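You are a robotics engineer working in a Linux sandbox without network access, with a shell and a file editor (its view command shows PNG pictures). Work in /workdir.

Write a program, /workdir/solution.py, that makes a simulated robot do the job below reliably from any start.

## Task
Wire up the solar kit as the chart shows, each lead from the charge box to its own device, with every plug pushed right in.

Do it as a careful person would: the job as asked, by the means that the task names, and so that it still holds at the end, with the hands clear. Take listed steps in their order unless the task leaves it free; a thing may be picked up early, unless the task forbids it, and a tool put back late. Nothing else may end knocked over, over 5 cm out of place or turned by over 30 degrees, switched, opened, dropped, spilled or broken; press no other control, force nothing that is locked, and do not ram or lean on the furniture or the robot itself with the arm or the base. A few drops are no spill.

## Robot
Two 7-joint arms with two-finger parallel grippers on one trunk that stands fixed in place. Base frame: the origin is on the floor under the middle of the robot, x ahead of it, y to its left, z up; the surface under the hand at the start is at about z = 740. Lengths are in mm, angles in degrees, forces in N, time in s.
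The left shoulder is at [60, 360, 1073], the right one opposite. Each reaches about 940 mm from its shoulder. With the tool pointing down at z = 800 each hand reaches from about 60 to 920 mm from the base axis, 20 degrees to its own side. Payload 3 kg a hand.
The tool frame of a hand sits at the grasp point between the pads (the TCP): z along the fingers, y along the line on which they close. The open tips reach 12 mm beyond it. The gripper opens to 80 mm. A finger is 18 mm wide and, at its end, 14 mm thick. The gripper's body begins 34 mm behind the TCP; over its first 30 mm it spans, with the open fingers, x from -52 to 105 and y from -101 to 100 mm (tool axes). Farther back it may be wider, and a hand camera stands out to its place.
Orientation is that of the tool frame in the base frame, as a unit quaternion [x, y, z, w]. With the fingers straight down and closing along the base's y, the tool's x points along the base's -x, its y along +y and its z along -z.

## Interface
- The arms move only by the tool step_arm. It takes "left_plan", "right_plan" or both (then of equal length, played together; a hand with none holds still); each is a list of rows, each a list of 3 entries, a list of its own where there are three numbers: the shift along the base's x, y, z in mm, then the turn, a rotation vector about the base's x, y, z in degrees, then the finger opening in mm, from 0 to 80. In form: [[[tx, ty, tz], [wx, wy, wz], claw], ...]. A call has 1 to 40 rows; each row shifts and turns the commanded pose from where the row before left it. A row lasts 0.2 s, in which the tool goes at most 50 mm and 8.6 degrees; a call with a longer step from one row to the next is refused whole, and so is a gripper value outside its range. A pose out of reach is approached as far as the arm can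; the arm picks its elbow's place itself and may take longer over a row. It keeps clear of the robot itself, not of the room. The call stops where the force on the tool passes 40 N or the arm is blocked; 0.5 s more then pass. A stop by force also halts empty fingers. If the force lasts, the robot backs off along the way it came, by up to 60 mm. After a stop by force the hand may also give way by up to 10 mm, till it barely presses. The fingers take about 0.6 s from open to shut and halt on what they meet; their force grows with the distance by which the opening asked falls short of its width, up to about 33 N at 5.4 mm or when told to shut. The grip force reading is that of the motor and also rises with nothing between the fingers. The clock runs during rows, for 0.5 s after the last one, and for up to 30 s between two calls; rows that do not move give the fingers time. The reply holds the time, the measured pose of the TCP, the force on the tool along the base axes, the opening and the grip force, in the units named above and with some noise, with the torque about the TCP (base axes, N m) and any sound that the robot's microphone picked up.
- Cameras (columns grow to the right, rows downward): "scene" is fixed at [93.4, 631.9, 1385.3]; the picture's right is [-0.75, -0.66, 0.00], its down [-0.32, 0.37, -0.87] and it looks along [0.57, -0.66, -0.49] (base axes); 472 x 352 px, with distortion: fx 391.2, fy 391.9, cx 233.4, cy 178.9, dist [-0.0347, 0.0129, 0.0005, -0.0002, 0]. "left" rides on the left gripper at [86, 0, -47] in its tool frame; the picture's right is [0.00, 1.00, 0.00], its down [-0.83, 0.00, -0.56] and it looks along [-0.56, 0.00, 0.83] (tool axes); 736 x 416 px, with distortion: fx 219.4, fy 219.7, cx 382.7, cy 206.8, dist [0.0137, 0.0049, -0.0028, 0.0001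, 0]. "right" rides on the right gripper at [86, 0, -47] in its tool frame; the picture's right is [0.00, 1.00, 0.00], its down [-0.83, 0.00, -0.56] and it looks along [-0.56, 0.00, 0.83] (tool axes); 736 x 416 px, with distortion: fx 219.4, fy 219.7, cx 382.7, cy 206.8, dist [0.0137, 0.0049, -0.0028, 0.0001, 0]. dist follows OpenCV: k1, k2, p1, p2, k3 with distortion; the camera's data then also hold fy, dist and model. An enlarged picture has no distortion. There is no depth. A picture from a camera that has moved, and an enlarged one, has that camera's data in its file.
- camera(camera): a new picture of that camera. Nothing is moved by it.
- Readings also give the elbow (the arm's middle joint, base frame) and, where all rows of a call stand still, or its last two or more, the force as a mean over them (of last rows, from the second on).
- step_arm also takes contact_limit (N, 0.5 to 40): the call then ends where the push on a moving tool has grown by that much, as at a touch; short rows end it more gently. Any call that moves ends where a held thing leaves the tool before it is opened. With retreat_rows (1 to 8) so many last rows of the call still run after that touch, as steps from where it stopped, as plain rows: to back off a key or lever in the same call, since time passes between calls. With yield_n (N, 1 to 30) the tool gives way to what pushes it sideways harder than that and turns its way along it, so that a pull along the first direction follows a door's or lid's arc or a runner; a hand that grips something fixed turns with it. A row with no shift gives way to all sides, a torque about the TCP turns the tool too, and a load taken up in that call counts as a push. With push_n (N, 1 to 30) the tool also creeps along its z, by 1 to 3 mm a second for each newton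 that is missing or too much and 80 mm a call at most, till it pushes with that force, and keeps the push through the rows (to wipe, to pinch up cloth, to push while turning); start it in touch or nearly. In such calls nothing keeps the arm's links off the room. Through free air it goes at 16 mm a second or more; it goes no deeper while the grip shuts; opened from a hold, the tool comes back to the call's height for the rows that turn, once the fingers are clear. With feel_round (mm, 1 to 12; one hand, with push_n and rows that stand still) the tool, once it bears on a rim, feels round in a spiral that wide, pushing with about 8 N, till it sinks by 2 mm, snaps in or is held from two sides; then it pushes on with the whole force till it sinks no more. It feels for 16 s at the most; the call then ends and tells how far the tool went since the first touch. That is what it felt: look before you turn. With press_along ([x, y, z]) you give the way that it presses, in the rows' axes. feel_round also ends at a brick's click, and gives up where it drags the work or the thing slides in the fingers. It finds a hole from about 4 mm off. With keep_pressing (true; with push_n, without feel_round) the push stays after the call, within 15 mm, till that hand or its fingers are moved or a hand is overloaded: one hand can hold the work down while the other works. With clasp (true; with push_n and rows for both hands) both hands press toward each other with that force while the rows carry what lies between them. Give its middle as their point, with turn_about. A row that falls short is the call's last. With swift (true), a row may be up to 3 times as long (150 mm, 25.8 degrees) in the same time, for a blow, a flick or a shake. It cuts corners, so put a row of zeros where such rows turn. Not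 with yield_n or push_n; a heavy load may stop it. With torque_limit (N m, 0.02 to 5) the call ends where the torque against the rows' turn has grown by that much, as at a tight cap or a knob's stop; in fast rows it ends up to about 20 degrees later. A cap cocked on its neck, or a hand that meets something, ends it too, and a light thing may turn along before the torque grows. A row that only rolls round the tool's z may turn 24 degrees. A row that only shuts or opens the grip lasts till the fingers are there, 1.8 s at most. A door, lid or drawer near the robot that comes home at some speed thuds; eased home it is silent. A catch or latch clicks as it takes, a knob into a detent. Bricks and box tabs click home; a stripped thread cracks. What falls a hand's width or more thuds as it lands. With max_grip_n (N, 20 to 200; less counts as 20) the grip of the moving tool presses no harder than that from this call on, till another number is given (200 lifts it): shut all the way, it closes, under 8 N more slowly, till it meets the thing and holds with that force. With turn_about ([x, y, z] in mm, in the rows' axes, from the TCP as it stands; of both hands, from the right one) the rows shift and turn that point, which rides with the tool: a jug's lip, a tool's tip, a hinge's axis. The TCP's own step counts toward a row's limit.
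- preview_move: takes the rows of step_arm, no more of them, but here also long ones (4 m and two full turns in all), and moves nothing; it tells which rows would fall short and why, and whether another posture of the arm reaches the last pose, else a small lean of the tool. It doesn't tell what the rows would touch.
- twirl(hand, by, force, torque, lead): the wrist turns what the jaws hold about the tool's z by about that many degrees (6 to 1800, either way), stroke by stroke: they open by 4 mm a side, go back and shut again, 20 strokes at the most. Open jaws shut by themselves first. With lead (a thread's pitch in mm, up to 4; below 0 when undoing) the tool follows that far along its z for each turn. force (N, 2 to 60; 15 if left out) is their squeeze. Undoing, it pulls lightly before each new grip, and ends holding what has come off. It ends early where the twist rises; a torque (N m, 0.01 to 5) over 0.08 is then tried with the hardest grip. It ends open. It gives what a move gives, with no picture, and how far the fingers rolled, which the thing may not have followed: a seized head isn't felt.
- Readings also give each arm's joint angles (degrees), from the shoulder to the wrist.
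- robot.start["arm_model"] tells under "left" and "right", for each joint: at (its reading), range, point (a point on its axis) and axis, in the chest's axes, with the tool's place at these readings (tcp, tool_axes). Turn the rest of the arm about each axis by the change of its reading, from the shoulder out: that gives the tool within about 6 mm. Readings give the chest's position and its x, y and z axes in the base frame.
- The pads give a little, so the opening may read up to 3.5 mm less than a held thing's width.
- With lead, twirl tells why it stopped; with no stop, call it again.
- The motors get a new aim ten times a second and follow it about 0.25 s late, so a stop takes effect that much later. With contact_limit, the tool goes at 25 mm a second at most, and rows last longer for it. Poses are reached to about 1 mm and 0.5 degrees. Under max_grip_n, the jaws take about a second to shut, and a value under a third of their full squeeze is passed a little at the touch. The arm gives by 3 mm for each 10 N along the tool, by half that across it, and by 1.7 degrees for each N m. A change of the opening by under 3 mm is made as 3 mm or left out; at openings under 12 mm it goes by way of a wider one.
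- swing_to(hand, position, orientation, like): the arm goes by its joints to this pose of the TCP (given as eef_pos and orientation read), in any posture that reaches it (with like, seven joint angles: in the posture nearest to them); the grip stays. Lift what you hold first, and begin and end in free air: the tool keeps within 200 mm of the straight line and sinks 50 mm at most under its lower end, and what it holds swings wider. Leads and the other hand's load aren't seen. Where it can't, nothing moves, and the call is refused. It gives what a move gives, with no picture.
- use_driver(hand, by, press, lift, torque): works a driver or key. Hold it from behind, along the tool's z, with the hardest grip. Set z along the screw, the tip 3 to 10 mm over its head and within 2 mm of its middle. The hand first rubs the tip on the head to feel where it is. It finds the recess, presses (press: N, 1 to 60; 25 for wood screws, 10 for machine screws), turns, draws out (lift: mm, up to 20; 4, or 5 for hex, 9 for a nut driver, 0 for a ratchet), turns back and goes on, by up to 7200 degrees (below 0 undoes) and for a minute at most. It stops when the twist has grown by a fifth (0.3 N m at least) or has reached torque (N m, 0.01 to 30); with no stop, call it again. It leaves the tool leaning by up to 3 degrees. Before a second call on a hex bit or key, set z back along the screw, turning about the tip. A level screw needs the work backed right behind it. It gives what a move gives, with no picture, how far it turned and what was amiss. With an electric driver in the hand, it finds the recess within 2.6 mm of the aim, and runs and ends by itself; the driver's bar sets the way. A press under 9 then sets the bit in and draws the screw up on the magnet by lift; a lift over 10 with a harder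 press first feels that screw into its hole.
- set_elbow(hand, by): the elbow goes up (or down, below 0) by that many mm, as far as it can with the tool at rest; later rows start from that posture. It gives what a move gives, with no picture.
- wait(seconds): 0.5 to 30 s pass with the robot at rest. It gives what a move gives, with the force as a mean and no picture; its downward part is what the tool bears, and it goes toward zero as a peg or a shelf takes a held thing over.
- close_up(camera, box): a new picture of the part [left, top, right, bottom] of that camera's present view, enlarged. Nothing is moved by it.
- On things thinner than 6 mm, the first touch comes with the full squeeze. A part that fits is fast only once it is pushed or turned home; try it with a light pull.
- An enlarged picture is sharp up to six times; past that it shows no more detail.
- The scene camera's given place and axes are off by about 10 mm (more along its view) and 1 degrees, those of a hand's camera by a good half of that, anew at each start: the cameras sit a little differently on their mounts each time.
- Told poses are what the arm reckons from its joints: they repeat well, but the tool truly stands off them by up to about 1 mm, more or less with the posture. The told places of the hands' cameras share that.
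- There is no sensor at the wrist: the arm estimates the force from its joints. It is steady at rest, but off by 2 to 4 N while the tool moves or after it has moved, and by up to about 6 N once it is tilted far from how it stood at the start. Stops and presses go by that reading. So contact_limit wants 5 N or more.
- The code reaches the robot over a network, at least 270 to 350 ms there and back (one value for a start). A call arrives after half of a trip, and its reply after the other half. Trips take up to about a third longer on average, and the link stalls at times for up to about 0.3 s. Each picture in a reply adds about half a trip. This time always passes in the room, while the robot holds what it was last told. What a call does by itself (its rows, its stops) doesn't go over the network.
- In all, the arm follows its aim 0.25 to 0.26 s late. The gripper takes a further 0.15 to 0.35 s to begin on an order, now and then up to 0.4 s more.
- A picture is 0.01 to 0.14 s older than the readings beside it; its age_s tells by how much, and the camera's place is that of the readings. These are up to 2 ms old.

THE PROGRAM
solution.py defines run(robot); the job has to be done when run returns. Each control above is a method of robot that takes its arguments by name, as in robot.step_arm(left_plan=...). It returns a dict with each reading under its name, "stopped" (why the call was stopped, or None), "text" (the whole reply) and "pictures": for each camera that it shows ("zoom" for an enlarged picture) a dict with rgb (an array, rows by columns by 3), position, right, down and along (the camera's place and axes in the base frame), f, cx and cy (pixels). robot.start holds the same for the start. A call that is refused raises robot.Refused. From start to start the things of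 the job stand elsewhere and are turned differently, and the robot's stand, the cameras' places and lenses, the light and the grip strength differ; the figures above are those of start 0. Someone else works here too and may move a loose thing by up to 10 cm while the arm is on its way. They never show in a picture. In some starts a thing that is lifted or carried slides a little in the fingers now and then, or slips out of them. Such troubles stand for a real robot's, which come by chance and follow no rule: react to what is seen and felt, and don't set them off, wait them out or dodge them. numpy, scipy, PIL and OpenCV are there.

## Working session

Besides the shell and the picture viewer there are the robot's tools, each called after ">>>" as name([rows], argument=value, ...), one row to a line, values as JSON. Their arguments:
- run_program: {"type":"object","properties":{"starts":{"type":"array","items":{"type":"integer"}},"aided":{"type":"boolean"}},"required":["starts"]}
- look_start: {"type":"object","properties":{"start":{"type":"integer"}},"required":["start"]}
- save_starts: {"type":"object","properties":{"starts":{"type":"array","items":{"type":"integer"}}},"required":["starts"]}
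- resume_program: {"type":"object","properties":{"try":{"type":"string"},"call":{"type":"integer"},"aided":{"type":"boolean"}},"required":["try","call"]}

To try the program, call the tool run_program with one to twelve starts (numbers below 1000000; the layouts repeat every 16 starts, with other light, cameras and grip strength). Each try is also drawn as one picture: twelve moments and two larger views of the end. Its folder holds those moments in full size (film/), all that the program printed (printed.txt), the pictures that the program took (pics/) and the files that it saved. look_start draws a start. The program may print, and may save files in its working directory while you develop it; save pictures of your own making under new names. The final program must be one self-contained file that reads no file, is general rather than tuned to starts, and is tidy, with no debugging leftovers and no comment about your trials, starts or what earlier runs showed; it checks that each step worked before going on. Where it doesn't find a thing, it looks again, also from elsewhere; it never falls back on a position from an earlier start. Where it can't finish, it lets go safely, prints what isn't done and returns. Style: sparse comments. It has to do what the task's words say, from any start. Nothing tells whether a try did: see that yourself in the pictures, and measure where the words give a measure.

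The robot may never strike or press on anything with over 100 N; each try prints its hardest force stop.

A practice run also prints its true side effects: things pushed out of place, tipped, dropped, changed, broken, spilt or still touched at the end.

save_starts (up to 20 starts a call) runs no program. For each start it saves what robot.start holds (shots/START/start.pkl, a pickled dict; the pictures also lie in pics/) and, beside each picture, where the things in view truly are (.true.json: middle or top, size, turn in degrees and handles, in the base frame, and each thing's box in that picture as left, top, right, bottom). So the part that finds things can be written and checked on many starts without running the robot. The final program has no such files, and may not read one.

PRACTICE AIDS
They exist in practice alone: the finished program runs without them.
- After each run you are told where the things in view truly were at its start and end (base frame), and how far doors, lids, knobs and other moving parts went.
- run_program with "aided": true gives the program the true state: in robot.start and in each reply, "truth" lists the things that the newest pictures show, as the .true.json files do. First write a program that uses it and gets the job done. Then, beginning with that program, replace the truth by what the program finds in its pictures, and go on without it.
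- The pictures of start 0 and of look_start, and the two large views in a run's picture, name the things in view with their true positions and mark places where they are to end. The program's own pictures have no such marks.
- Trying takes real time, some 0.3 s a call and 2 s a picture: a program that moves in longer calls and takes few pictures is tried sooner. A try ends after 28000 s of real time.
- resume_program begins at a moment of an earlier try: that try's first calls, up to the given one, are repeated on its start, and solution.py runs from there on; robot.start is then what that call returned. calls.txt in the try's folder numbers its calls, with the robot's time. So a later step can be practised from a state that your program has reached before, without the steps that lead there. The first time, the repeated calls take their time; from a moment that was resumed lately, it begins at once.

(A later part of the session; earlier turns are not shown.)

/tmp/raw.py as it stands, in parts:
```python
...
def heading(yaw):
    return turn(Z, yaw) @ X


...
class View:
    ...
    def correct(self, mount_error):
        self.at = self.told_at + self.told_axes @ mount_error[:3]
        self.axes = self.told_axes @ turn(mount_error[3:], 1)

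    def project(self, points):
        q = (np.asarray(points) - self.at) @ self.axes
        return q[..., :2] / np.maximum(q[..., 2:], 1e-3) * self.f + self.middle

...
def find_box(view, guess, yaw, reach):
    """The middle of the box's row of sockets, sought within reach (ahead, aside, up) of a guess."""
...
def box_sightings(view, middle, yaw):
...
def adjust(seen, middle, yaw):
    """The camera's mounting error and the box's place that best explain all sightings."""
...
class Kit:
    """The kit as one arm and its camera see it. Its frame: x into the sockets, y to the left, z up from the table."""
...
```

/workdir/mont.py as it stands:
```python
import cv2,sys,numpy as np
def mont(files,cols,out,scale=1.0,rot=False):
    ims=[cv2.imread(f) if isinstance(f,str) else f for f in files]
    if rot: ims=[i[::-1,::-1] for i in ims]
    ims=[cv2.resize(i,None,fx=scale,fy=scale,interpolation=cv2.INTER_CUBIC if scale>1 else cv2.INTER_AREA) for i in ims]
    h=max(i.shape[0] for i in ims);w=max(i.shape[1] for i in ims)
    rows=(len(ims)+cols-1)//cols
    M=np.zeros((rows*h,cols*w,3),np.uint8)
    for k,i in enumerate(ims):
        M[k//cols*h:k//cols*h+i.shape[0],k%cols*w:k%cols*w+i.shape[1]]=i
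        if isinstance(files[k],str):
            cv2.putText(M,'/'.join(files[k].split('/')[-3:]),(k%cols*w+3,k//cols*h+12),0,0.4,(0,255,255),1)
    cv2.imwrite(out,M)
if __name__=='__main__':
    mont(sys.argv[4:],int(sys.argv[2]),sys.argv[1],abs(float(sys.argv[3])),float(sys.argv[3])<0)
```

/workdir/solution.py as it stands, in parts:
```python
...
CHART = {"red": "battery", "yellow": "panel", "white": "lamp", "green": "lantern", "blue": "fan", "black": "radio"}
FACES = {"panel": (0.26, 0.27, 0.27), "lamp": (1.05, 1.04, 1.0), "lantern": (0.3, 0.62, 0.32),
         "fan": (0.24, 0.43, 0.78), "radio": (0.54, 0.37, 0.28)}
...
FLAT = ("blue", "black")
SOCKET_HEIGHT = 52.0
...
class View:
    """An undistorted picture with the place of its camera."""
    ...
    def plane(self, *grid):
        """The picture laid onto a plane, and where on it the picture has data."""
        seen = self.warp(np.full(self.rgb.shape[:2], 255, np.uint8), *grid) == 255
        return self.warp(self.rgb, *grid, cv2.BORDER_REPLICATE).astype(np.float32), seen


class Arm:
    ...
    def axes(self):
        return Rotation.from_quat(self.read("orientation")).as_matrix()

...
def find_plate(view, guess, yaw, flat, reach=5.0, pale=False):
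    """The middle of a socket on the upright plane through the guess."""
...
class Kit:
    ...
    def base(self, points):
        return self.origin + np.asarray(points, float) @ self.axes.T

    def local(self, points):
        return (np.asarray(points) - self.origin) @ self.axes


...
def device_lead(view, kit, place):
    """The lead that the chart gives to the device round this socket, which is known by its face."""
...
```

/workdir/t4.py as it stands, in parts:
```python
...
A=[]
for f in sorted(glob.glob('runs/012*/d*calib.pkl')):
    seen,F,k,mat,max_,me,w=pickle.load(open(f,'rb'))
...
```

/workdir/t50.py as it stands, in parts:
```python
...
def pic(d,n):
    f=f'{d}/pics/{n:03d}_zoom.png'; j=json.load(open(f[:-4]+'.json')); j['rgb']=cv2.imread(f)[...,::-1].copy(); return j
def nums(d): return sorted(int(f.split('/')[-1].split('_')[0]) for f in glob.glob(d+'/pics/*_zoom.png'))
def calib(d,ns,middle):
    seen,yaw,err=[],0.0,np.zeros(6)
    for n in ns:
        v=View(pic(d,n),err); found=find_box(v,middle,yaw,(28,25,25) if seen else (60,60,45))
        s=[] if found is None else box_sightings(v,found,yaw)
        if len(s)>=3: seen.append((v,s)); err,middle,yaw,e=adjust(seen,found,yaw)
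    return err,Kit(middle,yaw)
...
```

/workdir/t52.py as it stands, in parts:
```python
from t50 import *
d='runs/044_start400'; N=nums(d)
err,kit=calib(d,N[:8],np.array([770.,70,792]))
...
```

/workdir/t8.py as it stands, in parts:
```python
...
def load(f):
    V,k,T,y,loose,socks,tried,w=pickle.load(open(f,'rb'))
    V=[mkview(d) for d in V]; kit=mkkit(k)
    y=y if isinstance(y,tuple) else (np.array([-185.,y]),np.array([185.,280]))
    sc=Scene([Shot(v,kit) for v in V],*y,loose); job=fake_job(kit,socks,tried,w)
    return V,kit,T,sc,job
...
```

>>> run_program(starts=[400,412,416,432,428,419,424,425,426,429,431,433])

```text
start 400: the program ran to its end; ended at 1304 s after 494 calls; force stops 0; side effects: none; picture: runs/045_start400/film.png
truly, at the start (base frame, mm): yellow lead middle [502.0, -186.0, 743.0]; yellow plug middle [529.0, -32.0, 747.0], turned -17.0 degrees; yellow plug middle [561.0, -42.0, 747.0], turned -19.0 degrees; red lead middle [657.0, 281.0, 743.0]; red plug middle [695.0, 131.0, 747.0], turned -164.0 degrees; red plug middle [727.0, 141.0, 747.0], turned -160.0 degrees; white lead middle [715.0, -141.0, 742.0]; white plug middle [695.0, 4.0, 747.0], turned 20.0 degrees; white plug middle [727.0, 16.0, 747.0], turned 20.0 degrees; green lead middle [492.0, 214.0, 743.0]; green plug middle [488.0, 58.0, 747.0], turned -175.0 degrees; green plug middle [522.0, 61.0, 747.0], turned -175.0 degrees; black lead middle [686.0, 349.0, 744.0]; black plug middle [614.0, 210.0, 746.0], turned 159.0 degrees; black plug middle [645.0, 200.0, 746.0], turned 162.0 degrees; blue lead middle [507.0, -79.0, 742.0]
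truly, at the end (base frame, mm): yellow lead middle [636.0, 308.0, 760.0]; yellow plug middle [755.0, 480.0, 792.0], turned -90.0 degrees; yellow plug middle [755.0, 130.0, 792.0], turned -90.0 degrees; red lead middle [613.0, 275.0, 758.0]; red plug middle [755.0, 169.0, 792.0], turned -89.0 degrees; red plug middle [755.0, 375.0, 792.0], turned -90.0 degrees; white lead middle [616.0, 207.0, 758.0]; white plug middle [755.0, 270.0, 792.0], turned -90.0 degrees; white plug middle [755.0, 90.0, 792.0], turned -90.0 degrees; green lead middle [610.0, -50.0, 760.0]; green plug middle [755.0, -125.0, 792.0], turned -90.0 degrees; green plug middle [755.0, 50.0, 792.0], turned -91.0 degrees; black lead middle [627.0, -153.0, 756.0]; black plug middle [754.0, -30.0, 791.0], turned -90.0 degrees; black plug middle [754.0, -235.0, 791.0], turned -89.0 degrees; blue lead middle [638.0, -173.0, 762.0]
all six leads are plugged in

start 412: the program ran to its end; ended at 1634 s after 562 calls; force stops 0; side effects: none; picture: runs/045_start412/film.png
truly, at the start (base frame, mm): yellow lead middle [590.0, -316.0, 745.0]; yellow plug middle [496.0, -193.0, 747.0], turned 24.0 degrees; yellow plug middle [526.0, -174.0, 747.0], turned 32.0 degrees; red lead middle [699.0, 202.0, 742.0]; red plug middle [679.0, 53.0, 747.0], turned 167.0 degrees; red plug middle [713.0, 45.0, 747.0], turned 167.0 degrees; white lead middle [653.0, -300.0, 743.0]; white plug middle [694.0, -150.0, 747.0], turned -22.0 degrees; white plug middle [726.0, -162.0, 747.0], turned -22.0 degrees; green lead middle [509.0, 69.0, 743.0]; green plug middle [506.0, -87.0, 747.0], turned -175.0 degrees; green plug middle [540.0, -84.0, 747.0], turned -175.0 degrees; black lead middle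 [636.0, 130.0, 742.0]; black plug middle [644.0, -19.0, 746.0], turned 176.0 degrees; black plug middle [678.0, -21.0, 746.0], turned 176.0 degrees; blue lead middle [541.0, -238.0, 742.0]
truly, at the end (base frame, mm): yellow lead middle [637.0, 154.0, 758.0]; yellow plug middle [755.0, 330.0, 792.0], turned -90.0 degrees; yellow plug middle [755.0, -20.0, 792.0], turned -90.0 degrees; red lead middle [614.0, 114.0, 757.0]; red plug middle [755.0, 20.0, 792.0], turned -90.0 degrees; red plug middle [755.0, 225.0, 792.0], turned -90.0 degrees; white lead middle [615.0, 49.0, 758.0]; white plug middle [755.0, 120.0, 792.0], turned -90.0 degrees; white plug middle [755.0, -60.0, 792.0], turned -90.0 degrees; green lead middle [616.0, -213.0, 767.0]; green plug middle [755.0, -100.0, 792.0], turned 90.0 degrees; green plug middle [755.0, -275.0, 792.0], turned -90.0 degrees; black lead middle [663.0, -319.0, 763.0]; black plug middle [754.0, -385.0, 792.0], turned -90.0 degrees; black plug middle [754.0, -180.0, 791.0], turned -89.0 degrees; blue lead middle [654.0, -324.0, 758.0]
could not plug in the black lead this time: the left hand did not find the plug's tip
all six leads are plugged in

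start 416: the program ran to its end; ended at 1213 s after 455 calls; force stops 0; side effects: none; picture: runs/045_start416/film.png
truly, at the start (base frame, mm): yellow lead middle [502.0, -186.0, 743.0]; yellow plug middle [529.0, -32.0, 747.0], turned -17.0 degrees; yellow plug middle [561.0, -42.0, 747.0], turned -19.0 degrees; red lead middle [657.0, 281.0, 743.0]; red plug middle [695.0, 131.0, 747.0], turned -164.0 degrees; red plug middle [727.0, 141.0, 747.0], turned -160.0 degrees; white lead middle [715.0, -141.0, 742.0]; white plug middle [695.0, 4.0, 747.0], turned 20.0 degrees; white plug middle [727.0, 16.0, 747.0], turned 20.0 degrees; green lead middle [492.0, 214.0, 743.0]; green plug middle [488.0, 58.0, 747.0], turned -175.0 degrees; green plug middle [522.0, 61.0, 747.0], turned -175.0 degrees; black lead middle [686.0, 349.0, 744.0]; black plug middle [614.0, 210.0, 746.0], turned 159.0 degrees; black plug middle [645.0, 200.0, 746.0], turned 162.0 degrees; blue lead middle [507.0, -79.0, 742.0]
truly, at the end (base frame, mm): yellow lead middle [645.0, 310.0, 760.0]; yellow plug middle [755.0, 130.0, 792.0], turned -90.0 degrees; yellow plug middle [755.0, 480.0, 792.0], turned -90.0 degrees; red lead middle [615.0, 272.0, 756.0]; red plug middle [755.0, 170.0, 792.0], turned -90.0 degrees; red plug middle [755.0, 375.0, 792.0], turned -90.0 degrees; white lead middle [616.0, 208.0, 758.0]; white plug middle [755.0, 270.0, 792.0], turned -90.0 degrees; white plug middle [755.0, 90.0, 792.0], turned -90.0 degrees; green lead middle [610.0, -50.0, 759.0]; green plug middle [755.0, -125.0, 792.0], turned -90.0 degrees; green plug middle [755.0, 50.0, 792.0], turned -90.0 degrees; black lead middle [641.0, -155.0, 757.0]; black plug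 middle [754.0, -30.0, 791.0], turned -90.0 degrees; black plug middle [754.0, -235.0, 792.0], turned -89.0 degrees; blue lead middle [638.0, -172.0, 762.0]
all six leads are plugged in

start 432: the program ran to its end; ended at 1354 s after 514 calls; force stops 0; side effects: none; picture: runs/045_start432/film.png
truly, at the start (base frame, mm): yellow lead middle [502.0, -186.0, 743.0]; yellow plug middle [529.0, -32.0, 747.0], turned -17.0 degrees; yellow plug middle [561.0, -42.0, 747.0], turned -19.0 degrees; red lead middle [657.0, 281.0, 743.0]; red plug middle [695.0, 131.0, 747.0], turned -164.0 degrees; red plug middle [727.0, 141.0, 747.0], turned -160.0 degrees; white lead middle [715.0, -141.0, 742.0]; white plug middle [695.0, 4.0, 747.0], turned 20.0 degrees; white plug middle [727.0, 16.0, 747.0], turned 20.0 degrees; green lead middle [492.0, 214.0, 743.0]; green plug middle [488.0, 58.0, 747.0], turned -175.0 degrees; green plug middle [522.0, 61.0, 747.0], turned -175.0 degrees; black lead middle [686.0, 349.0, 744.0]; black plug middle [614.0, 210.0, 746.0], turned 159.0 degrees; black plug middle [645.0, 200.0, 746.0], turned 162.0 degrees; blue lead middle [507.0, -79.0, 742.0]
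truly, at the end (base frame, mm): yellow lead middle [636.0, 308.0, 760.0]; yellow plug middle [755.0, 480.0, 792.0], turned -90.0 degrees; yellow plug middle [755.0, 130.0, 792.0], turned -90.0 degrees; red lead middle [614.0, 273.0, 756.0]; red plug middle [755.0, 170.0, 792.0], turned -90.0 degrees; red plug middle [755.0, 375.0, 792.0], turned -90.0 degrees; white lead middle [616.0, 208.0, 758.0]; white plug middle [755.0, 270.0, 792.0], turned -90.0 degrees; white plug middle [755.0, 90.0, 792.0], turned -90.0 degrees; green lead middle [611.0, -48.0, 758.0]; green plug middle [755.0, -125.0, 792.0], turned -90.0 degrees; green plug middle [755.0, 50.0, 792.0], turned -90.0 degrees; black lead middle [635.0, -145.0, 757.0]; black plug middle [754.0, -30.0, 792.0], turned -90.0 degrees; black plug middle [754.0, -235.0, 792.0], turned -89.0 degrees; blue lead middle [640.0, -182.0, 760.0]
could not plug in the white lead this time: the left hand was held up on its way
all six leads are plugged in

start 428: the program ran to its end; ended at 1541 s after 546 calls; force stops 0; side effects: none; picture: runs/045_start428/film.png
truly, at the start (base frame, mm): yellow lead middle [590.0, -316.0, 745.0]; yellow plug middle [496.0, -193.0, 747.0], turned 24.0 degrees; yellow plug middle [526.0, -174.0, 747.0], turned 32.0 degrees; red lead middle [699.0, 203.0, 742.0]; red plug middle [679.0, 53.0, 747.0], turned 167.0 degrees; red plug middle [713.0, 45.0, 747.0], turned 167.0 degrees; white lead middle [653.0, -300.0, 743.0]; white plug middle [694.0, -150.0, 747.0], turned -22.0 degrees; white plug middle [726.0, -162.0, 747.0], turned -22.0 degrees; green lead middle [509.0, 69.0, 743.0]; green plug middle [506.0, -87.0, 747.0], turned -175.0 degrees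; green plug middle [540.0, -84.0, 747.0], turned -175.0 degrees; black lead middle [635.0, 130.0, 742.0]; black plug middle [644.0, -19.0, 746.0], turned 176.0 degrees; black plug middle [678.0, -21.0, 746.0], turned 176.0 degrees; blue lead middle [541.0, -238.0, 742.0]
truly, at the end (base frame, mm): yellow lead middle [637.0, 154.0, 758.0]; yellow plug middle [755.0, 330.0, 792.0], turned -90.0 degrees; yellow plug middle [755.0, -20.0, 792.0], turned -90.0 degrees; red lead middle [613.0, 115.0, 758.0]; red plug middle [755.0, 20.0, 792.0], turned -90.0 degrees; red plug middle [755.0, 225.0, 792.0], turned -90.0 degrees; white lead middle [615.0, 45.0, 757.0]; white plug middle [755.0, 120.0, 792.0], turned -90.0 degrees; white plug middle [755.0, -60.0, 792.0], turned -90.0 degrees; green lead middle [611.0, -201.0, 759.0]; green plug middle [755.0, -275.0, 792.0], turned -90.0 degrees; green plug middle [755.0, -100.0, 792.0], turned -90.0 degrees; black lead middle [616.0, -305.0, 757.0]; black plug middle [754.0, -385.0, 792.0], turned -90.0 degrees; black plug middle [754.0, -180.0, 792.0], turned -90.0 degrees; blue lead middle [654.0, -322.0, 757.0]
could not lay out the blue lead this time: the fingers did not get the blue plug as they should
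could not lay out the blue lead this time: something lies under the fingers
all six leads are plugged in

start 419: the program ran to its end; ended at 1277 s after 483 calls; force stops 0; side effects: none; picture: runs/045_start419/film.png
truly, at the start (base frame, mm): yellow lead middle [385.0, -255.0, 743.0]; yellow plug middle [447.0, -112.0, 747.0], turned -30.0 degrees; yellow plug middle [476.0, -129.0, 747.0], turned -30.0 degrees; red lead middle [653.0, 233.0, 742.0]; red plug middle [649.0, 82.0, 747.0], turned 173.0 degrees; red plug middle [682.0, 78.0, 747.0], turned 173.0 degrees; white lead middle [681.0, -181.0, 742.0]; white plug middle [648.0, -33.0, 747.0], turned 13.0 degrees; white plug middle [681.0, -25.0, 747.0], turned 13.0 degrees; green lead middle [505.0, 109.0, 743.0]; green plug middle [465.0, -42.0, 747.0], turned 172.0 degrees; green plug middle [499.0, -47.0, 747.0], turned 172.0 degrees; black lead middle [573.0, 270.0, 742.0]; black plug middle [541.0, 117.0, 746.0], turned 175.0 degrees; black plug middle [575.0, 114.0, 746.0], turned 175.0 degrees; blue lead middle [616.0, -279.0, 742.0]
truly, at the end (base frame, mm): yellow lead middle [586.0, 208.0, 760.0]; yellow plug middle [705.0, 380.0, 792.0], turned -90.0 degrees; yellow plug middle [705.0, 30.0, 792.0], turned -90.0 degrees; red lead middle [565.0, 160.0, 757.0]; red plug middle [705.0, 70.0, 792.0], turned -90.0 degrees; red plug middle [705.0, 275.0, 792.0], turned -90.0 degrees; white lead middle [563.0, 98.0, 757.0]; white plug middle [704.0, 170.0, 791.0], turned -90.0 degrees; white plug middle [705.0, -10.0, 792.0], turned -90.0 degrees; green lead middle [560.0, -150.0, 759.0]; green plug middle [705.0, -225.0, 792.0], turned -90.0 degrees; green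 plug middle [705.0, -50.0, 792.0], turned -90.0 degrees; black lead middle [564.0, -240.0, 755.0]; black plug middle [704.0, -335.0, 792.0], turned -90.0 degrees; black plug middle [704.0, -130.0, 792.0], turned -90.0 degrees; blue lead middle [588.0, -272.0, 762.0]
all six leads are plugged in

start 424: the program ran to its end; ended at 1434 s after 501 calls; force stops 0; side effects: none; picture: runs/045_start424/film.png
truly, at the start (base frame, mm): yellow lead middle [571.0, -315.0, 743.0]; yellow plug middle [495.0, -180.0, 747.0], turned 23.0 degrees; yellow plug middle [526.0, -166.0, 747.0], turned 23.0 degrees; red lead middle [623.0, 208.0, 744.0]; red plug middle [640.0, 52.0, 748.0], turned -171.0 degrees; red plug middle [668.0, 61.0, 747.0], turned -168.0 degrees; white lead middle [673.0, -329.0, 743.0]; white plug middle [630.0, -182.0, 747.0], turned 14.0 degrees; white plug middle [663.0, -173.0, 747.0], turned 14.0 degrees; green lead middle [542.0, 68.0, 744.0]; green plug middle [435.0, -46.0, 747.0], turned 143.0 degrees; green plug middle [463.0, -66.0, 747.0], turned 143.0 degrees; black lead middle [640.0, 135.0, 743.0]; black plug middle [625.0, -20.0, 746.0], turned -180.0 degrees; black plug middle [659.0, -19.0, 746.0], turned -179.0 degrees; blue lead middle [638.0, -240.0, 742.0]
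truly, at the end (base frame, mm): yellow lead middle [585.0, 208.0, 763.0]; yellow plug middle [705.0, 380.0, 792.0], turned -90.0 degrees; yellow plug middle [705.0, 30.0, 792.0], turned -90.0 degrees; red lead middle [564.0, 167.0, 764.0]; red plug middle [705.0, 275.0, 792.0], turned -90.0 degrees; red plug middle [705.0, 70.0, 792.0], turned -101.0 degrees; white lead middle [562.0, 97.0, 758.0]; white plug middle [704.0, 170.0, 791.0], turned -90.0 degrees; white plug middle [705.0, -10.0, 792.0], turned -90.0 degrees; green lead middle [564.0, -165.0, 768.0]; green plug middle [705.0, -50.0, 792.0], turned -87.0 degrees; green plug middle [705.0, -225.0, 792.0], turned 136.0 degrees; black lead middle [569.0, -254.0, 758.0]; black plug middle [704.0, -335.0, 792.0], turned -90.0 degrees; black plug middle [704.0, -130.0, 791.0], turned -90.0 degrees; blue lead middle [592.0, -273.0, 757.0]
all six leads are plugged in

start 425: the program ran to its end; ended at 1326 s after 518 calls; force stops 0; side effects: none; picture: runs/045_start425/film.png
truly, at the start (base frame, mm): yellow lead middle [415.0, -226.0, 743.0]; yellow plug middle [455.0, -75.0, 747.0], turned -21.0 degrees; yellow plug middle [487.0, -88.0, 747.0], turned -21.0 degrees; red lead middle [652.0, 234.0, 743.0]; red plug middle [633.0, 80.0, 747.0], turned 179.0 degrees; red plug middle [667.0, 79.0, 747.0], turned 179.0 degrees; white lead middle [681.0, -272.0, 743.0]; white plug middle [647.0, -120.0, 747.0], turned 7.0 degrees; white plug middle [680.0, -116.0, 747.0], turned 7.0 degrees; green lead middle [450.0, 197.0, 743.0]; green plug middle [449.0, 40.0, 747.0], turned -174.0 degrees; green plug middle [483.0, 46.0, 747.0], turned -173.0 degrees; black lead middle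 [516.0, 209.0, 743.0]; black plug middle [560.0, 60.0, 746.0], turned -157.0 degrees; black plug middle [591.0, 73.0, 746.0], turned -156.0 degrees; blue lead middle [531.0, -160.0, 742.0]
truly, at the end (base frame, mm): yellow lead middle [586.0, 258.0, 759.0]; yellow plug middle [705.0, 430.0, 792.0], turned -90.0 degrees; yellow plug middle [704.0, 80.0, 791.0], turned -90.0 degrees; red lead middle [563.0, 225.0, 758.0]; red plug middle [705.0, 120.0, 792.0], turned -90.0 degrees; red plug middle [705.0, 325.0, 792.0], turned -90.0 degrees; white lead middle [562.0, 140.0, 758.0]; white plug middle [705.0, 220.0, 792.0], turned -90.0 degrees; white plug middle [705.0, 40.0, 792.0], turned -90.0 degrees; green lead middle [562.0, -101.0, 758.0]; green plug middle [705.0, -175.0, 792.0], turned -90.0 degrees; green plug middle [705.0, 0.0, 792.0], turned -90.0 degrees; black lead middle [560.0, -183.0, 766.0]; black plug middle [704.0, -80.0, 792.0], turned 90.0 degrees; black plug middle [704.0, -285.0, 792.0], turned 90.0 degrees; blue lead middle [591.0, -222.0, 759.0]
all six leads are plugged in

start 426: the program ran to its end; ended at 1253 s after 479 calls; force stops 0; side effects: none; picture: runs/045_start426/film.png
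truly, at the start (base frame, mm): yellow lead middle [556.0, -222.0, 743.0]; yellow plug middle [479.0, -86.0, 747.0], turned 23.0 degrees; yellow plug middle [511.0, -73.0, 747.0], turned 23.0 degrees; red lead middle [663.0, 280.0, 742.0]; red plug middle [654.0, 132.0, 747.0], turned 166.0 degrees; red plug middle [687.0, 124.0, 747.0], turned 166.0 degrees; white lead middle [665.0, -219.0, 743.0]; white plug middle [638.0, -66.0, 747.0], turned 3.0 degrees; white plug middle [672.0, -64.0, 747.0], turned 3.0 degrees; green lead middle [430.0, 190.0, 743.0]; green plug middle [458.0, 37.0, 747.0], turned -164.0 degrees; green plug middle [490.0, 46.0, 747.0], turned -164.0 degrees; black lead middle [560.0, 311.0, 742.0]; black plug middle [569.0, 156.0, 746.0], turned -170.0 degrees; black plug middle [603.0, 162.0, 746.0], turned -170.0 degrees; blue lead middle [597.0, -98.0, 742.0]
truly, at the end (base frame, mm): yellow lead middle [586.0, 308.0, 759.0]; yellow plug middle [705.0, 480.0, 792.0], turned -90.0 degrees; yellow plug middle [705.0, 130.0, 792.0], turned -90.0 degrees; red lead middle [565.0, 260.0, 757.0]; red plug middle [705.0, 170.0, 792.0], turned -90.0 degrees; red plug middle [705.0, 375.0, 792.0], turned -90.0 degrees; white lead middle [561.0, 189.0, 758.0]; white plug middle [705.0, 270.0, 792.0], turned -90.0 degrees; white plug middle [705.0, 90.0, 792.0], turned -90.0 degrees; green lead middle [560.0, -50.0, 759.0]; green plug middle [705.0, -125.0, 792.0], turned -90.0 degrees; green plug middle [705.0, 50.0, 792.0], turned -90.0 degrees; black lead middle [564.0, -140.0, 755.0]; black plug middle [704.0, -235.0, 792.0], turned -90.0 degrees; black plug middle [704.0, -30.0, 792.0], turned -90.0 degrees; blue lead middle [588.0,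 -171.0, 762.0]
all six leads are plugged in

start 429: the program ran to its end; ended at 1415 s after 528 calls; force stops 0; side effects: none; picture: runs/045_start429/film.png
truly, at the start (base frame, mm): yellow lead middle [512.0, -400.0, 743.0]; yellow plug middle [542.0, -247.0, 747.0], turned -18.0 degrees; yellow plug middle [575.0, -257.0, 747.0], turned -18.0 degrees; red lead middle [654.0, 200.0, 743.0]; red plug middle [685.0, 47.0, 747.0], turned -162.0 degrees; red plug middle [718.0, 58.0, 747.0], turned -162.0 degrees; white lead middle [663.0, -211.0, 743.0]; white plug middle [683.0, -57.0, 747.0], turned -14.0 degrees; white plug middle [716.0, -65.0, 747.0], turned -14.0 degrees; green lead middle [504.0, 128.0, 743.0]; green plug middle [509.0, -28.0, 747.0], turned -172.0 degrees; green plug middle [543.0, -23.0, 747.0], turned -172.0 degrees; black lead middle [598.0, 125.0, 742.0]; black plug middle [579.0, -30.0, 746.0], turned 180.0 degrees; black plug middle [613.0, -30.0, 746.0], turned 180.0 degrees; blue lead middle [601.0, -269.0, 743.0]
truly, at the end (base frame, mm): yellow lead middle [513.0, -400.0, 742.0]; yellow plug middle [542.0, -247.0, 747.0], turned -17.0 degrees; yellow plug middle [574.0, -257.0, 747.0], turned -19.0 degrees; red lead middle [616.0, 143.0, 763.0]; red plug middle [754.0, 225.0, 791.0], turned 17.0 degrees; red plug middle [755.0, 20.0, 792.0], turned 90.0 degrees; white lead middle [612.0, 12.0, 774.0]; white plug middle [755.0, -60.0, 792.0], turned -95.0 degrees; white plug middle [754.0, 120.0, 792.0], turned -90.0 degrees; green lead middle [611.0, -208.0, 763.0]; green plug middle [755.0, -275.0, 792.0], turned -90.0 degrees; green plug middle [755.0, -100.0, 792.0], turned -90.0 degrees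; black lead middle [613.0, -294.0, 759.0]; black plug middle [754.0, -385.0, 792.0], turned -90.0 degrees; black plug middle [754.0, -180.0, 791.0], turned -89.0 degrees; blue lead middle [638.0, -328.0, 765.0]
could not lay out the red lead this time: the fingers did not get the red plug as they should
could not plug in the red lead this time: the fingers did not get the red plug as they should
could not plug in the red lead this time: the fingers did not get the red plug as they should
not done: yellow lead to the charge box, yellow lead to the panel

start 431: the program ran to its end; ended at 1219 s after 453 calls; force stops 0; side effects: none; picture: runs/045_start431/film.png
truly, at the start (base frame, mm): yellow lead middle [600.0, -296.0, 743.0]; yellow plug middle [505.0, -173.0, 747.0], turned 31.0 degrees; yellow plug middle [534.0, -155.0, 747.0], turned 31.0 degrees; red lead middle [705.0, 229.0, 743.0]; red plug middle [704.0, 74.0, 747.0], turned -174.0 degrees; red plug middle [737.0, 77.0, 747.0], turned -174.0 degrees; white lead middle [698.0, -199.0, 742.0]; white plug middle [673.0, -49.0, 747.0], turned 1.0 degrees; white plug middle [707.0, -49.0, 747.0], turned 1.0 degrees; green lead middle [514.0, 208.0, 743.0]; green plug middle [545.0, 56.0, 747.0], turned -162.0 degrees; green plug middle [577.0, 66.0, 747.0], turned -162.0 degrees; black lead middle [652.0, 4.0, 745.0]; black plug middle [682.0, -120.0, 746.0], turned 158.0 degrees; black plug middle [713.0, -133.0, 746.0], turned 158.0 degrees; blue lead middle [507.0, -184.0, 744.0]
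truly, at the end (base frame, mm): yellow lead middle [636.0, 158.0, 760.0]; yellow plug middle [755.0, 330.0, 792.0], turned -90.0 degrees; yellow plug middle [755.0, -20.0, 792.0], turned -90.0 degrees; red lead middle [614.0, 120.0, 757.0]; red plug middle [755.0, 20.0, 792.0], turned -90.0 degrees; red plug middle [755.0, 225.0, 792.0], turned -90.0 degrees; white lead middle [614.0, 37.0, 758.0]; white plug middle [755.0, 120.0, 792.0], turned -90.0 degrees; white plug middle [755.0, -60.0, 792.0], turned -90.0 degrees; green lead middle [610.0, -200.0, 758.0]; green plug middle [755.0, -275.0, 792.0], turned -90.0 degrees; green plug middle [755.0, -100.0, 792.0], turned -90.0 degrees; black lead middle [642.0, -338.0, 759.0]; black plug middle [754.0, -385.0, 792.0], turned -90.0 degrees; black plug middle [754.0, -180.0, 791.0], turned -90.0 degrees; blue lead middle [637.0, -323.0, 761.0]
all six leads are plugged in

start 433: the program ran to its end; ended at 1459 s after 546 calls; force stops 0; side effects: none; picture: runs/045_start433/film.png
truly, at the start (base frame, mm): yellow lead middle [589.0, -283.0, 743.0]; yellow plug middle [531.0, -139.0, 747.0], turned 16.0 degrees; yellow plug middle [564.0, -130.0, 747.0], turned 16.0 degrees; red lead middle [705.0, 302.0, 743.0]; red plug middle [705.0, 147.0, 747.0], turned -174.0 degrees; red plug middle [739.0, 151.0, 747.0], turned -173.0 degrees; white lead middle [687.0, -254.0, 744.0]; white plug middle [702.0, -99.0, 747.0], turned -12.0 degrees; white plug middle [736.0, -106.0, 747.0], turned -8.0 degrees; green lead middle [608.0, 166.0, 743.0]; green plug middle [501.0, 51.0, 747.0], turned 146.0 degrees; green plug middle [529.0, 32.0, 747.0], turned 144.0 degrees; black lead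 middle [572.0, 186.0, 744.0]; black plug middle [634.0, 43.0, 746.0], turned -151.0 degrees; black plug middle [665.0, 63.0, 746.0], turned -158.0 degrees; blue lead middle [714.0, -173.0, 742.0]
truly, at the end (base frame, mm): yellow lead middle [636.0, 258.0, 761.0]; yellow plug middle [754.0, 430.0, 792.0], turned -90.0 degrees; yellow plug middle [755.0, 80.0, 792.0], turned -90.0 degrees; red lead middle [613.0, 226.0, 758.0]; red plug middle [755.0, 120.0, 792.0], turned -90.0 degrees; red plug middle [755.0, 325.0, 792.0], turned -90.0 degrees; white lead middle [611.0, 140.0, 757.0]; white plug middle [754.0, 220.0, 791.0], turned -91.0 degrees; white plug middle [755.0, 40.0, 792.0], turned -90.0 degrees; green lead middle [610.0, -106.0, 772.0]; green plug middle [755.0, -175.0, 792.0], turned -79.0 degrees; green plug middle [755.0, 0.0, 792.0], turned -90.0 degrees; black lead middle [616.0, -195.0, 759.0]; black plug middle [754.0, -285.0, 792.0], turned -89.0 degrees; black plug middle [754.0, -80.0, 791.0], turned -90.0 degrees; blue lead middle [641.0, -223.0, 759.0]
all six leads are plugged in
```

```bash
cd /workdir && R=$(ls runs | tail -1 | cut -d_ -f1); echo run $R; rm -f v/final.png; python3 t40.py "${R}_*"; cp v/final.png v/final_045.png; mkdir -p v/end045; for d in runs/${R}_*; do s=${d##*start}; python3 mont.py v/end045/$s.png 4 0.6 $(ls $d/pics/*_zoom.png | sort -t/ -k4 -n | tail -4); done; ls v/end045 | tr '\n' ' '
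```

```text
run 045
400.png 412.png 416.png 419.png 424.png 425.png 426.png 428.png 429.png 431.png 432.png 433.png 
```

```bash
cd /workdir; python3 - <<'E'
import os; os.environ['SOL']='solution.py'
from t50 import *
d='runs/045_start429'; N=nums(d); print(N[:34])
for n in N[19:30]: print(n, np.round(pic(d,n)['position']))
from mont import mont
mont([f'{d}/pics/{n:03d}_zoom.png' for n in N[19:22]+N[25:28]],3,'v/m.png',0.6,True)
E
```

```text
[4, 6, 9, 11, 14, 16, 19, 21, 24, 26, 28, 32, 35, 37, 40, 42, 45, 47, 49, 52, 54, 57, 59, 62, 64, 68, 71, 73, 76, 78, 81, 102, 104, 107]
52 [595. 120. 923.]
54 [596. 232. 923.]
57 [598. 342. 924.]
59 [553. 124. 953.]
62 [556. 232. 952.]
64 [558. 343. 952.]
68 [ 550. -280.  949.]
71 [ 550. -389.  948.]
73 [ 550. -500.  948.]
76 [ 594. -205. 1071.]
78 [ 496.   55. 1063.]
```

View /workdir/v/final_045.png

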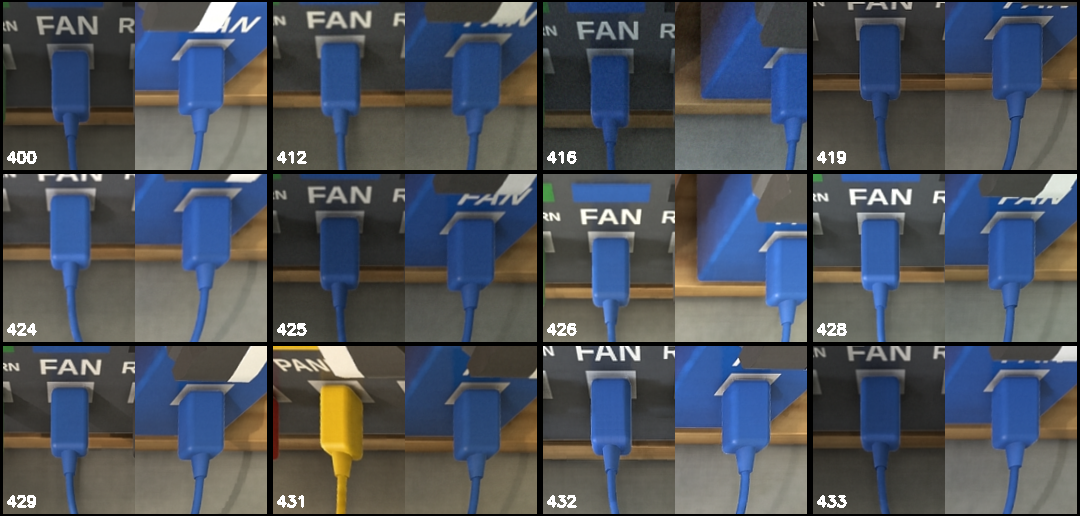

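View /workdir/v/m.png

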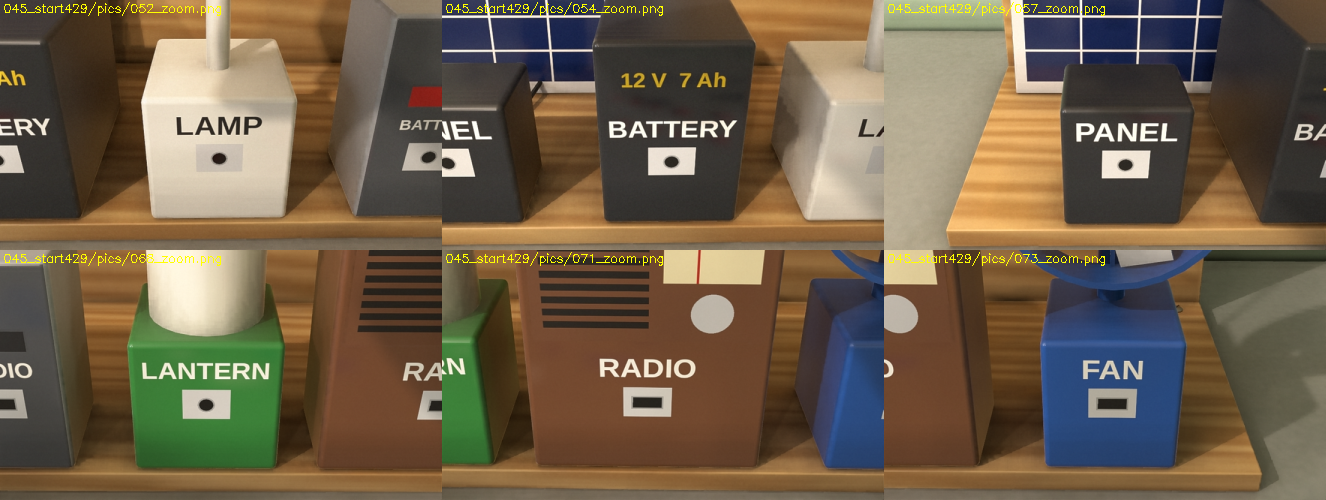

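```bash
cd /workdir && cat > t53.py <<'E'
# device finder offline on clean runs
import os; os.environ.setdefault('SOL','solution.py')
from t50 import *
def feats(view,kit,place):
    face = view.plane(place + kit.axes @ [0, 20, 50], -kit.axes[:, 1], -Z, (75, 41))[0] + 8
    plate = np.median(face[[44, 56], 12:29], (0, 1))
    paint = np.log(np.median(face[62:72, 12:29], (0, 1)) / plate)
    ds={n:round(float(np.linalg.norm(paint - np.log(FACES[n])) + 2 * np.std(paint - np.log(FACES[n]))),2) for n in FACES}
    lettering = np.log(face[3:13] / plate)
    return np.exp(paint).round(2).tolist(), sorted(ds.items(),key=lambda kv:kv[1])[:2], round(float(np.mean(lettering[..., 1] - lettering[..., 2] > 0.45)),2)
def sweep(d,ns,err,kit,side,verbose=True):
    out={}
    for n,middle in zip(ns,side*np.array([200,310,420])):
        view=View(pic(d,n),err)
        for y in middle+side*np.arange(-64,65,8):
            for flat,pale in ((False,False),(True,False),(False,True)):
                place=find_plate(view,kit.base([0,y,SOCKET_HEIGHT]),kit.yaw,flat,pale=pale)
                if place is not None:
                    c=device_lead(view,kit,place); ok=(c in FLAT,CHART[c]=='lamp')==(flat,pale)
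                    if verbose: print(n,y,flat,pale,kit.local(place).round(1),c,ok,*feats(view,kit,place))
                    if ok: out.setdefault(c,[]).append((kit.local(place),feats(view,kit,place)))
    return out
if __name__=='__main__':
    d='runs/045_start429'; N=nums(d)
    err,kit=calib(d,N[11:19],np.array([770.,-80,792])); print(err.round(2),kit.middle.round(1),kit.yaw)
    sweep(d,N[19:22],err,kit,1); sweep(d,N[22:25],err,kit,1)
E
python3 t53.py; python3 -c "
import cv2; im=cv2.imread('/workdir/v/end045/431.png'); cv2.imwrite('/workdir/v/m.png',cv2.resize(im,None,fx=.75,fy=.75,interpolation=cv2.INTER_AREA))"
```

```text
[ 5.62  1.82  4.87  0.48 -0.59  0.48] [769.1 -81.4 794.5] -1.0381371800952173
52 200 False True [  0.  200.2  48.7] white True [1.059999942779541, 1.0499999523162842, 1.0099999904632568] [('lamp', 0.02), ('radio', 2.28)] 0.0
54 302 False False [  0.  304.6  47.1] red True [0.25, 0.25999999046325684, 0.25999999046325684] [('panel', 0.09), ('radio', 1.4)] 0.32
54 302 True False [  0.  304.6  47.1] red False [0.25, 0.25999999046325684, 0.25999999046325684] [('panel', 0.09), ('radio', 1.39)] 0.32
59 200 False True [ -0.  199.5  47.7] white True [1.0700000524520874, 1.059999942779541, 1.0099999904632568] [('lamp', 0.04), ('radio', 2.28)] 0.0
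```

View /workdir/v/m.png

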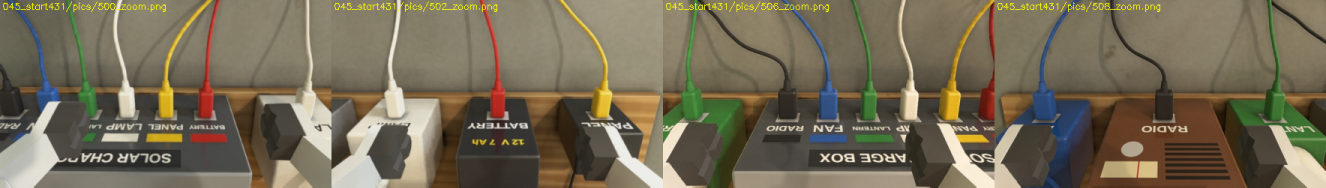

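```bash
cd /workdir; cat > t54.py <<'E'
from t53 import *
import pickle
from multiprocessing import Pool
cv2.setNumThreads(1)
def calib2(d,ns,middle):
    seen,yaw,err=[],0.0,np.zeros(6); cnt=[]
    for n in ns:
        v=View(pic(d,n),err); found=find_box(v,middle,yaw,(28,25,25) if seen else (60,60,45))
        s=[] if found is None else box_sightings(v,found,yaw); cnt.append(len(s))
        if len(s)>=3: seen.append((v,s)); err,middle,yaw,e=adjust(seen,found,yaw)
    return err,Kit(middle,yaw),e,cnt,seen
def one(d):
    N=nums(d); n=int(d.split('start')[1])%16; face=720 if n in (3,8,9,10) else 770
    y0=pic(d,N[0])['position'][1]; out=d[5:].replace('_start',' '); keep={}
    for side,a in ((-1,0),(1,11)):
        err,kit,e,cnt,seen=calib2(d,N[a:a+8],np.array([face,y0,792.]))
        dev=sweep(d,N[a+8:a+11],err,kit,side,False)
        out+=f" | x{kit.middle[0]-face:+.1f} z{kit.middle[2]-792:+.1f} yaw{kit.yaw:+.2f} e{e:.2f} {''.join(map(str,cnt))} dz "+' '.join(f'{v[0][0][2]-52:+.1f}' for v in dev.values())
        for v,_ in seen: v.rgb=None
        keep[side]=(err,kit.middle,kit.yaw,seen)
    return d,out,keep
if __name__=='__main__':
    allk={}
    with Pool(2) as p:
        for d,out,keep in p.imap(one,sorted(set(glob.glob('runs/045_*')+glob.glob('runs/044_*'))-{'runs/044_start400','runs/044_start412'})): print(out,flush=True); allk[d]=keep
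    pickle.dump(allk,open('calib.pkl','wb'))
E
OMP_NUM_THREADS=1 OPENBLAS_NUM_THREADS=1 timeout 570 python3 t54.py
```

```text
044 402 | x+0.1 z-1.1 yaw-0.09 e0.14 66666666 dz +0.2 +0.1 +0.5 | x+0.8 z+0.1 yaw-0.04 e0.20 66666666 dz -0.5 +0.1 -1.1
044 404 | x+0.4 z-0.5 yaw-0.15 e0.19 66666666 dz +0.2 +0.6 +0.7 | x-1.4 z-0.6 yaw-0.28 e0.24 66666666 dz -0.6 -0.4 -0.7
044 405 | x+1.1 z-0.7 yaw+0.01 e0.12 66666666 dz -0.2 +0.0 +0.3 | x-0.1 z-0.2 yaw-0.01 e0.13 66666666 dz -0.2 +0.2 +0.4
044 406 | x-0.5 z-1.3 yaw-0.10 e0.14 66666666 dz +0.1 +0.3 +0.2 | x-0.4 z-0.4 yaw-0.00 e0.10 66666666 dz -0.3 +0.1 +0.2
044 407 | x+0.9 z-0.1 yaw-0.03 e0.17 66666666 dz +0.2 +0.1 +0.2 | x+1.1 z+0.2 yaw-0.07 e0.24 66666666 dz -0.2 -0.0 -0.2
044 408 | x-0.4 z-1.0 yaw-0.09 e0.06 66666666 dz +0.4 +0.6 +0.7 | x-0.0 z-0.9 yaw-0.14 e0.19 66666666 dz -0.5 -0.1 -0.4
044 409 | x-0.1 z-1.6 yaw-0.02 e0.13 66666666 dz -0.0 -0.1 -0.1 | x-0.3 z-0.6 yaw+0.03 e0.12 66666666 dz +0.1 +0.3 +0.0
044 411 | x-0.6 z-0.7 yaw+0.01 e0.11 66666666 dz -0.0 -0.0 -0.1 | x-0.8 z-0.3 yaw+0.08 e0.18 66666666 dz +0.4 +0.9 +0.9
044 414 | x+0.6 z-0.7 yaw+0.10 e0.09 66666666 dz +0.1 -0.4 -0.5 | x+0.7 z-0.4 yaw-0.05 e0.11 66666666 dz -0.7 -0.5 -1.0
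044 417 | x-0.2 z-0.6 yaw-0.15 e0.23 66666666 dz +0.2 -0.1 +0.2 | x-0.3 z-0.8 yaw-0.05 e0.10 66666666 dz -0.2 -0.1 -0.3
045 400 | x+0.4 z-1.2 yaw+0.02 e0.14 66666666 dz -0.1 -0.4 -0.5 | x+0.5 z+0.2 yaw-0.10 e0.14 66666666 dz -0.3 -0.3 -0.4
045 412 | x-0.5 z-1.1 yaw-0.26 e0.17 66666666 dz +0.4 +0.6 +0.8 | x+0.7 z+0.2 yaw+0.03 e0.13 66666666 dz -0.1 +0.3 -0.2
045 416 | x-0.8 z-1.4 yaw-0.20 e0.18 66666666 dz +0.3 +0.0 +0.1 | x+0.3 z-0.5 yaw-0.09 e0.15 66666666 dz -0.5 -0.2 -0.4
045 419 | x+0.3 z-0.5 yaw-0.17 e0.23 66666666 dz +0.8 +1.0 +1.3 | x+0.2 z-0.1 yaw-0.34 e0.21 66666666 dz -0.8 -1.1 -1.8
045 424 | x-0.8 z-0.3 yaw-0.08 e0.08 66666666 dz +0.3 +0.2 +0.2 | x-1.1 z-0.8 yaw-0.02 e0.17 66666666 dz -0.2 -0.1 +0.0
045 425 | x-1.7 z+0.4 yaw-0.11 e0.43 66666666 dz +0.5 +0.7 +1.1 | x-0.8 z-0.7 yaw-0.12 e0.16 66666666 dz -0.3 -0.5 -1.2
045 426 | x+0.1 z-1.5 yaw+0.02 e0.17 66666666 dz +0.5 +0.1 +0.4 | x-0.1 z-0.8 yaw+0.15 e0.19 66666666 dz +0.3 +1.0 +1.0
045 428 | x-1.4 z-0.4 yaw+0.04 e0.18 66666666 dz +0.8 +0.6 +0.7 | x-0.7 z-0.1 yaw-0.20 e0.19 66666666 dz -0.9 -1.0 -1.3
045 429 | x-1.1 z-1.3 yaw+0.02 e0.13 66666666 dz +0.0 -0.1 +0.1 | x-0.9 z+2.5 yaw-1.04 e0.80 66666666 dz -3.3 -4.9
045 431 | x-1.3 z-1.4 yaw-0.15 e0.12 66666666 dz +0.3 +0.8 +0.8 | x+0.3 z-0.4 yaw-0.28 e0.13 66666666 dz -0.8 -1.0 -1.0
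045 432 | x-0.6 z-0.7 yaw-0.11 e0.13 66666666 dz +0.2 +0.1 +0.3 | x+0.2 z-0.5 yaw+0.02 e0.12 66666666 dz -0.0 +0.2 +0.2
045 433 | x-0.6 z-0.7 yaw+0.15 e0.16 66666666 dz -0.2 -0.7 -0.8 | x-0.6 z-0.5 yaw-0.01 e0.13 66666666 dz +0.1 +0.2 +0.1
```

```bash
cd /workdir; cat > t55.py <<'E'
from t53 import *
import pickle
K=pickle.load(open('calib.pkl','rb'))
def res(seen,err,middle,yaw):
    out=[]
    for v,s in seen:
        v.correct(err); r=(v.project(middle+s[:,:1]*heading(yaw+90))-s[:,1:])*250/v.f
        out.append(r)
    return out
if __name__=='__main__':
  for d,side in (('runs/045_start429',1),('runs/045_start425',-1),('runs/045_start419',1),('runs/044_start407',1)):
    err,middle,yaw,seen=K[d][side]; N=nums(d); ns=N[:8] if side<0 else N[11:19]
    print(d,side,'rms',[round(float(np.sqrt((r**2).mean())),2) for r in res(seen,err,middle,yaw)])
    print('   age',[pic(d,n).get('age_s') for n in ns])
    for i in range(8):
        e2,m2,y2,rms=adjust(seen[:i]+seen[i+1:],middle,yaw)
        if rms<0.7*adjust(seen,middle,yaw)[3]: print('   without',i,m2.round(1),round(y2,2),round(rms,2),'its residual',res(seen,e2,m2,y2)[i].mean(0).round(1))
  print({k:v for k,v in pic('runs/045_start429',32).items() if k!='rgb'})
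E
python3 t55.py; sed -n 22,44p runs/045_start429/calls.txt | tr '\n' ';'
```

```text
runs/045_start429 1 rms [0.22, 1.09, 0.73, 0.51, 1.34, 0.99, 0.5, 0.32]
   age [0.026, 0.044, 0.017, 0.024, 0.027, 0.041, 0.018, 0.042]
runs/045_start425 -1 rms [0.23, 0.2, 0.14, 0.59, 0.69, 0.12, 0.68, 0.21]
   age [0.104, 0.107, 0.094, 0.097, 0.088, 0.098, 0.098, 0.115]
   without 3 [718.1  20.5 790.3] -0.25 0.28 its residual [-2.   0.5]
   without 4 [718.4  21.  794.1] -0.11 0.28 its residual [-1.9  0.3]
runs/045_start419 1 rms [0.24, 0.17, 0.32, 0.15, 0.2, 0.2, 0.17, 0.14]
   age [0.111, 0.099, 0.107, 0.105, 0.122, 0.102, 0.1, 0.104]
runs/044_start407 1 rms [0.03, 0.31, 0.49, 0.07, 0.18, 0.23, 0.1, 0.19]
   age [0.092, 0.096, 0.114, 0.088, 0.095, 0.106, 0.093, 0.107]
   without 2 [770.3  69.6 792.1] -0.21 0.11 its residual [ 1.2 -0.4]
{'position': [507.3, -78.3, 1026.2], 'right': [-0.0023, 1.0, -0.0006], 'down': [0.5803, 0.0018, 0.8144], 'along': [0.8144, 0.0015, -0.5803], 'f': 782.2, 'cx': 368.8, 'cy': 265.3, 'age_s': 0.026}
22 35.3 s step_arm;23 35.7 s close_up;24 39.6 s step_arm;25 44.0 s step_arm;26 44.4 s close_up;27 47.6 s step_arm;28 47.9 s close_up;29 50.8 s step_arm;30 51.2 s close_up;31 53.5 s step_arm;32 53.8 s close_up;33 56.7 s step_arm;34 57.1 s close_up;35 59.4 s step_arm;36 59.8 s close_up;37 62.2 s step_arm;38 62.5 s close_up;39 64.0 s step_arm;40 64.3 s close_up;41 67.2 s step_arm;42 67.5 s close_up;43 69.4 s step_arm;44 69.8 s close_up;
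```

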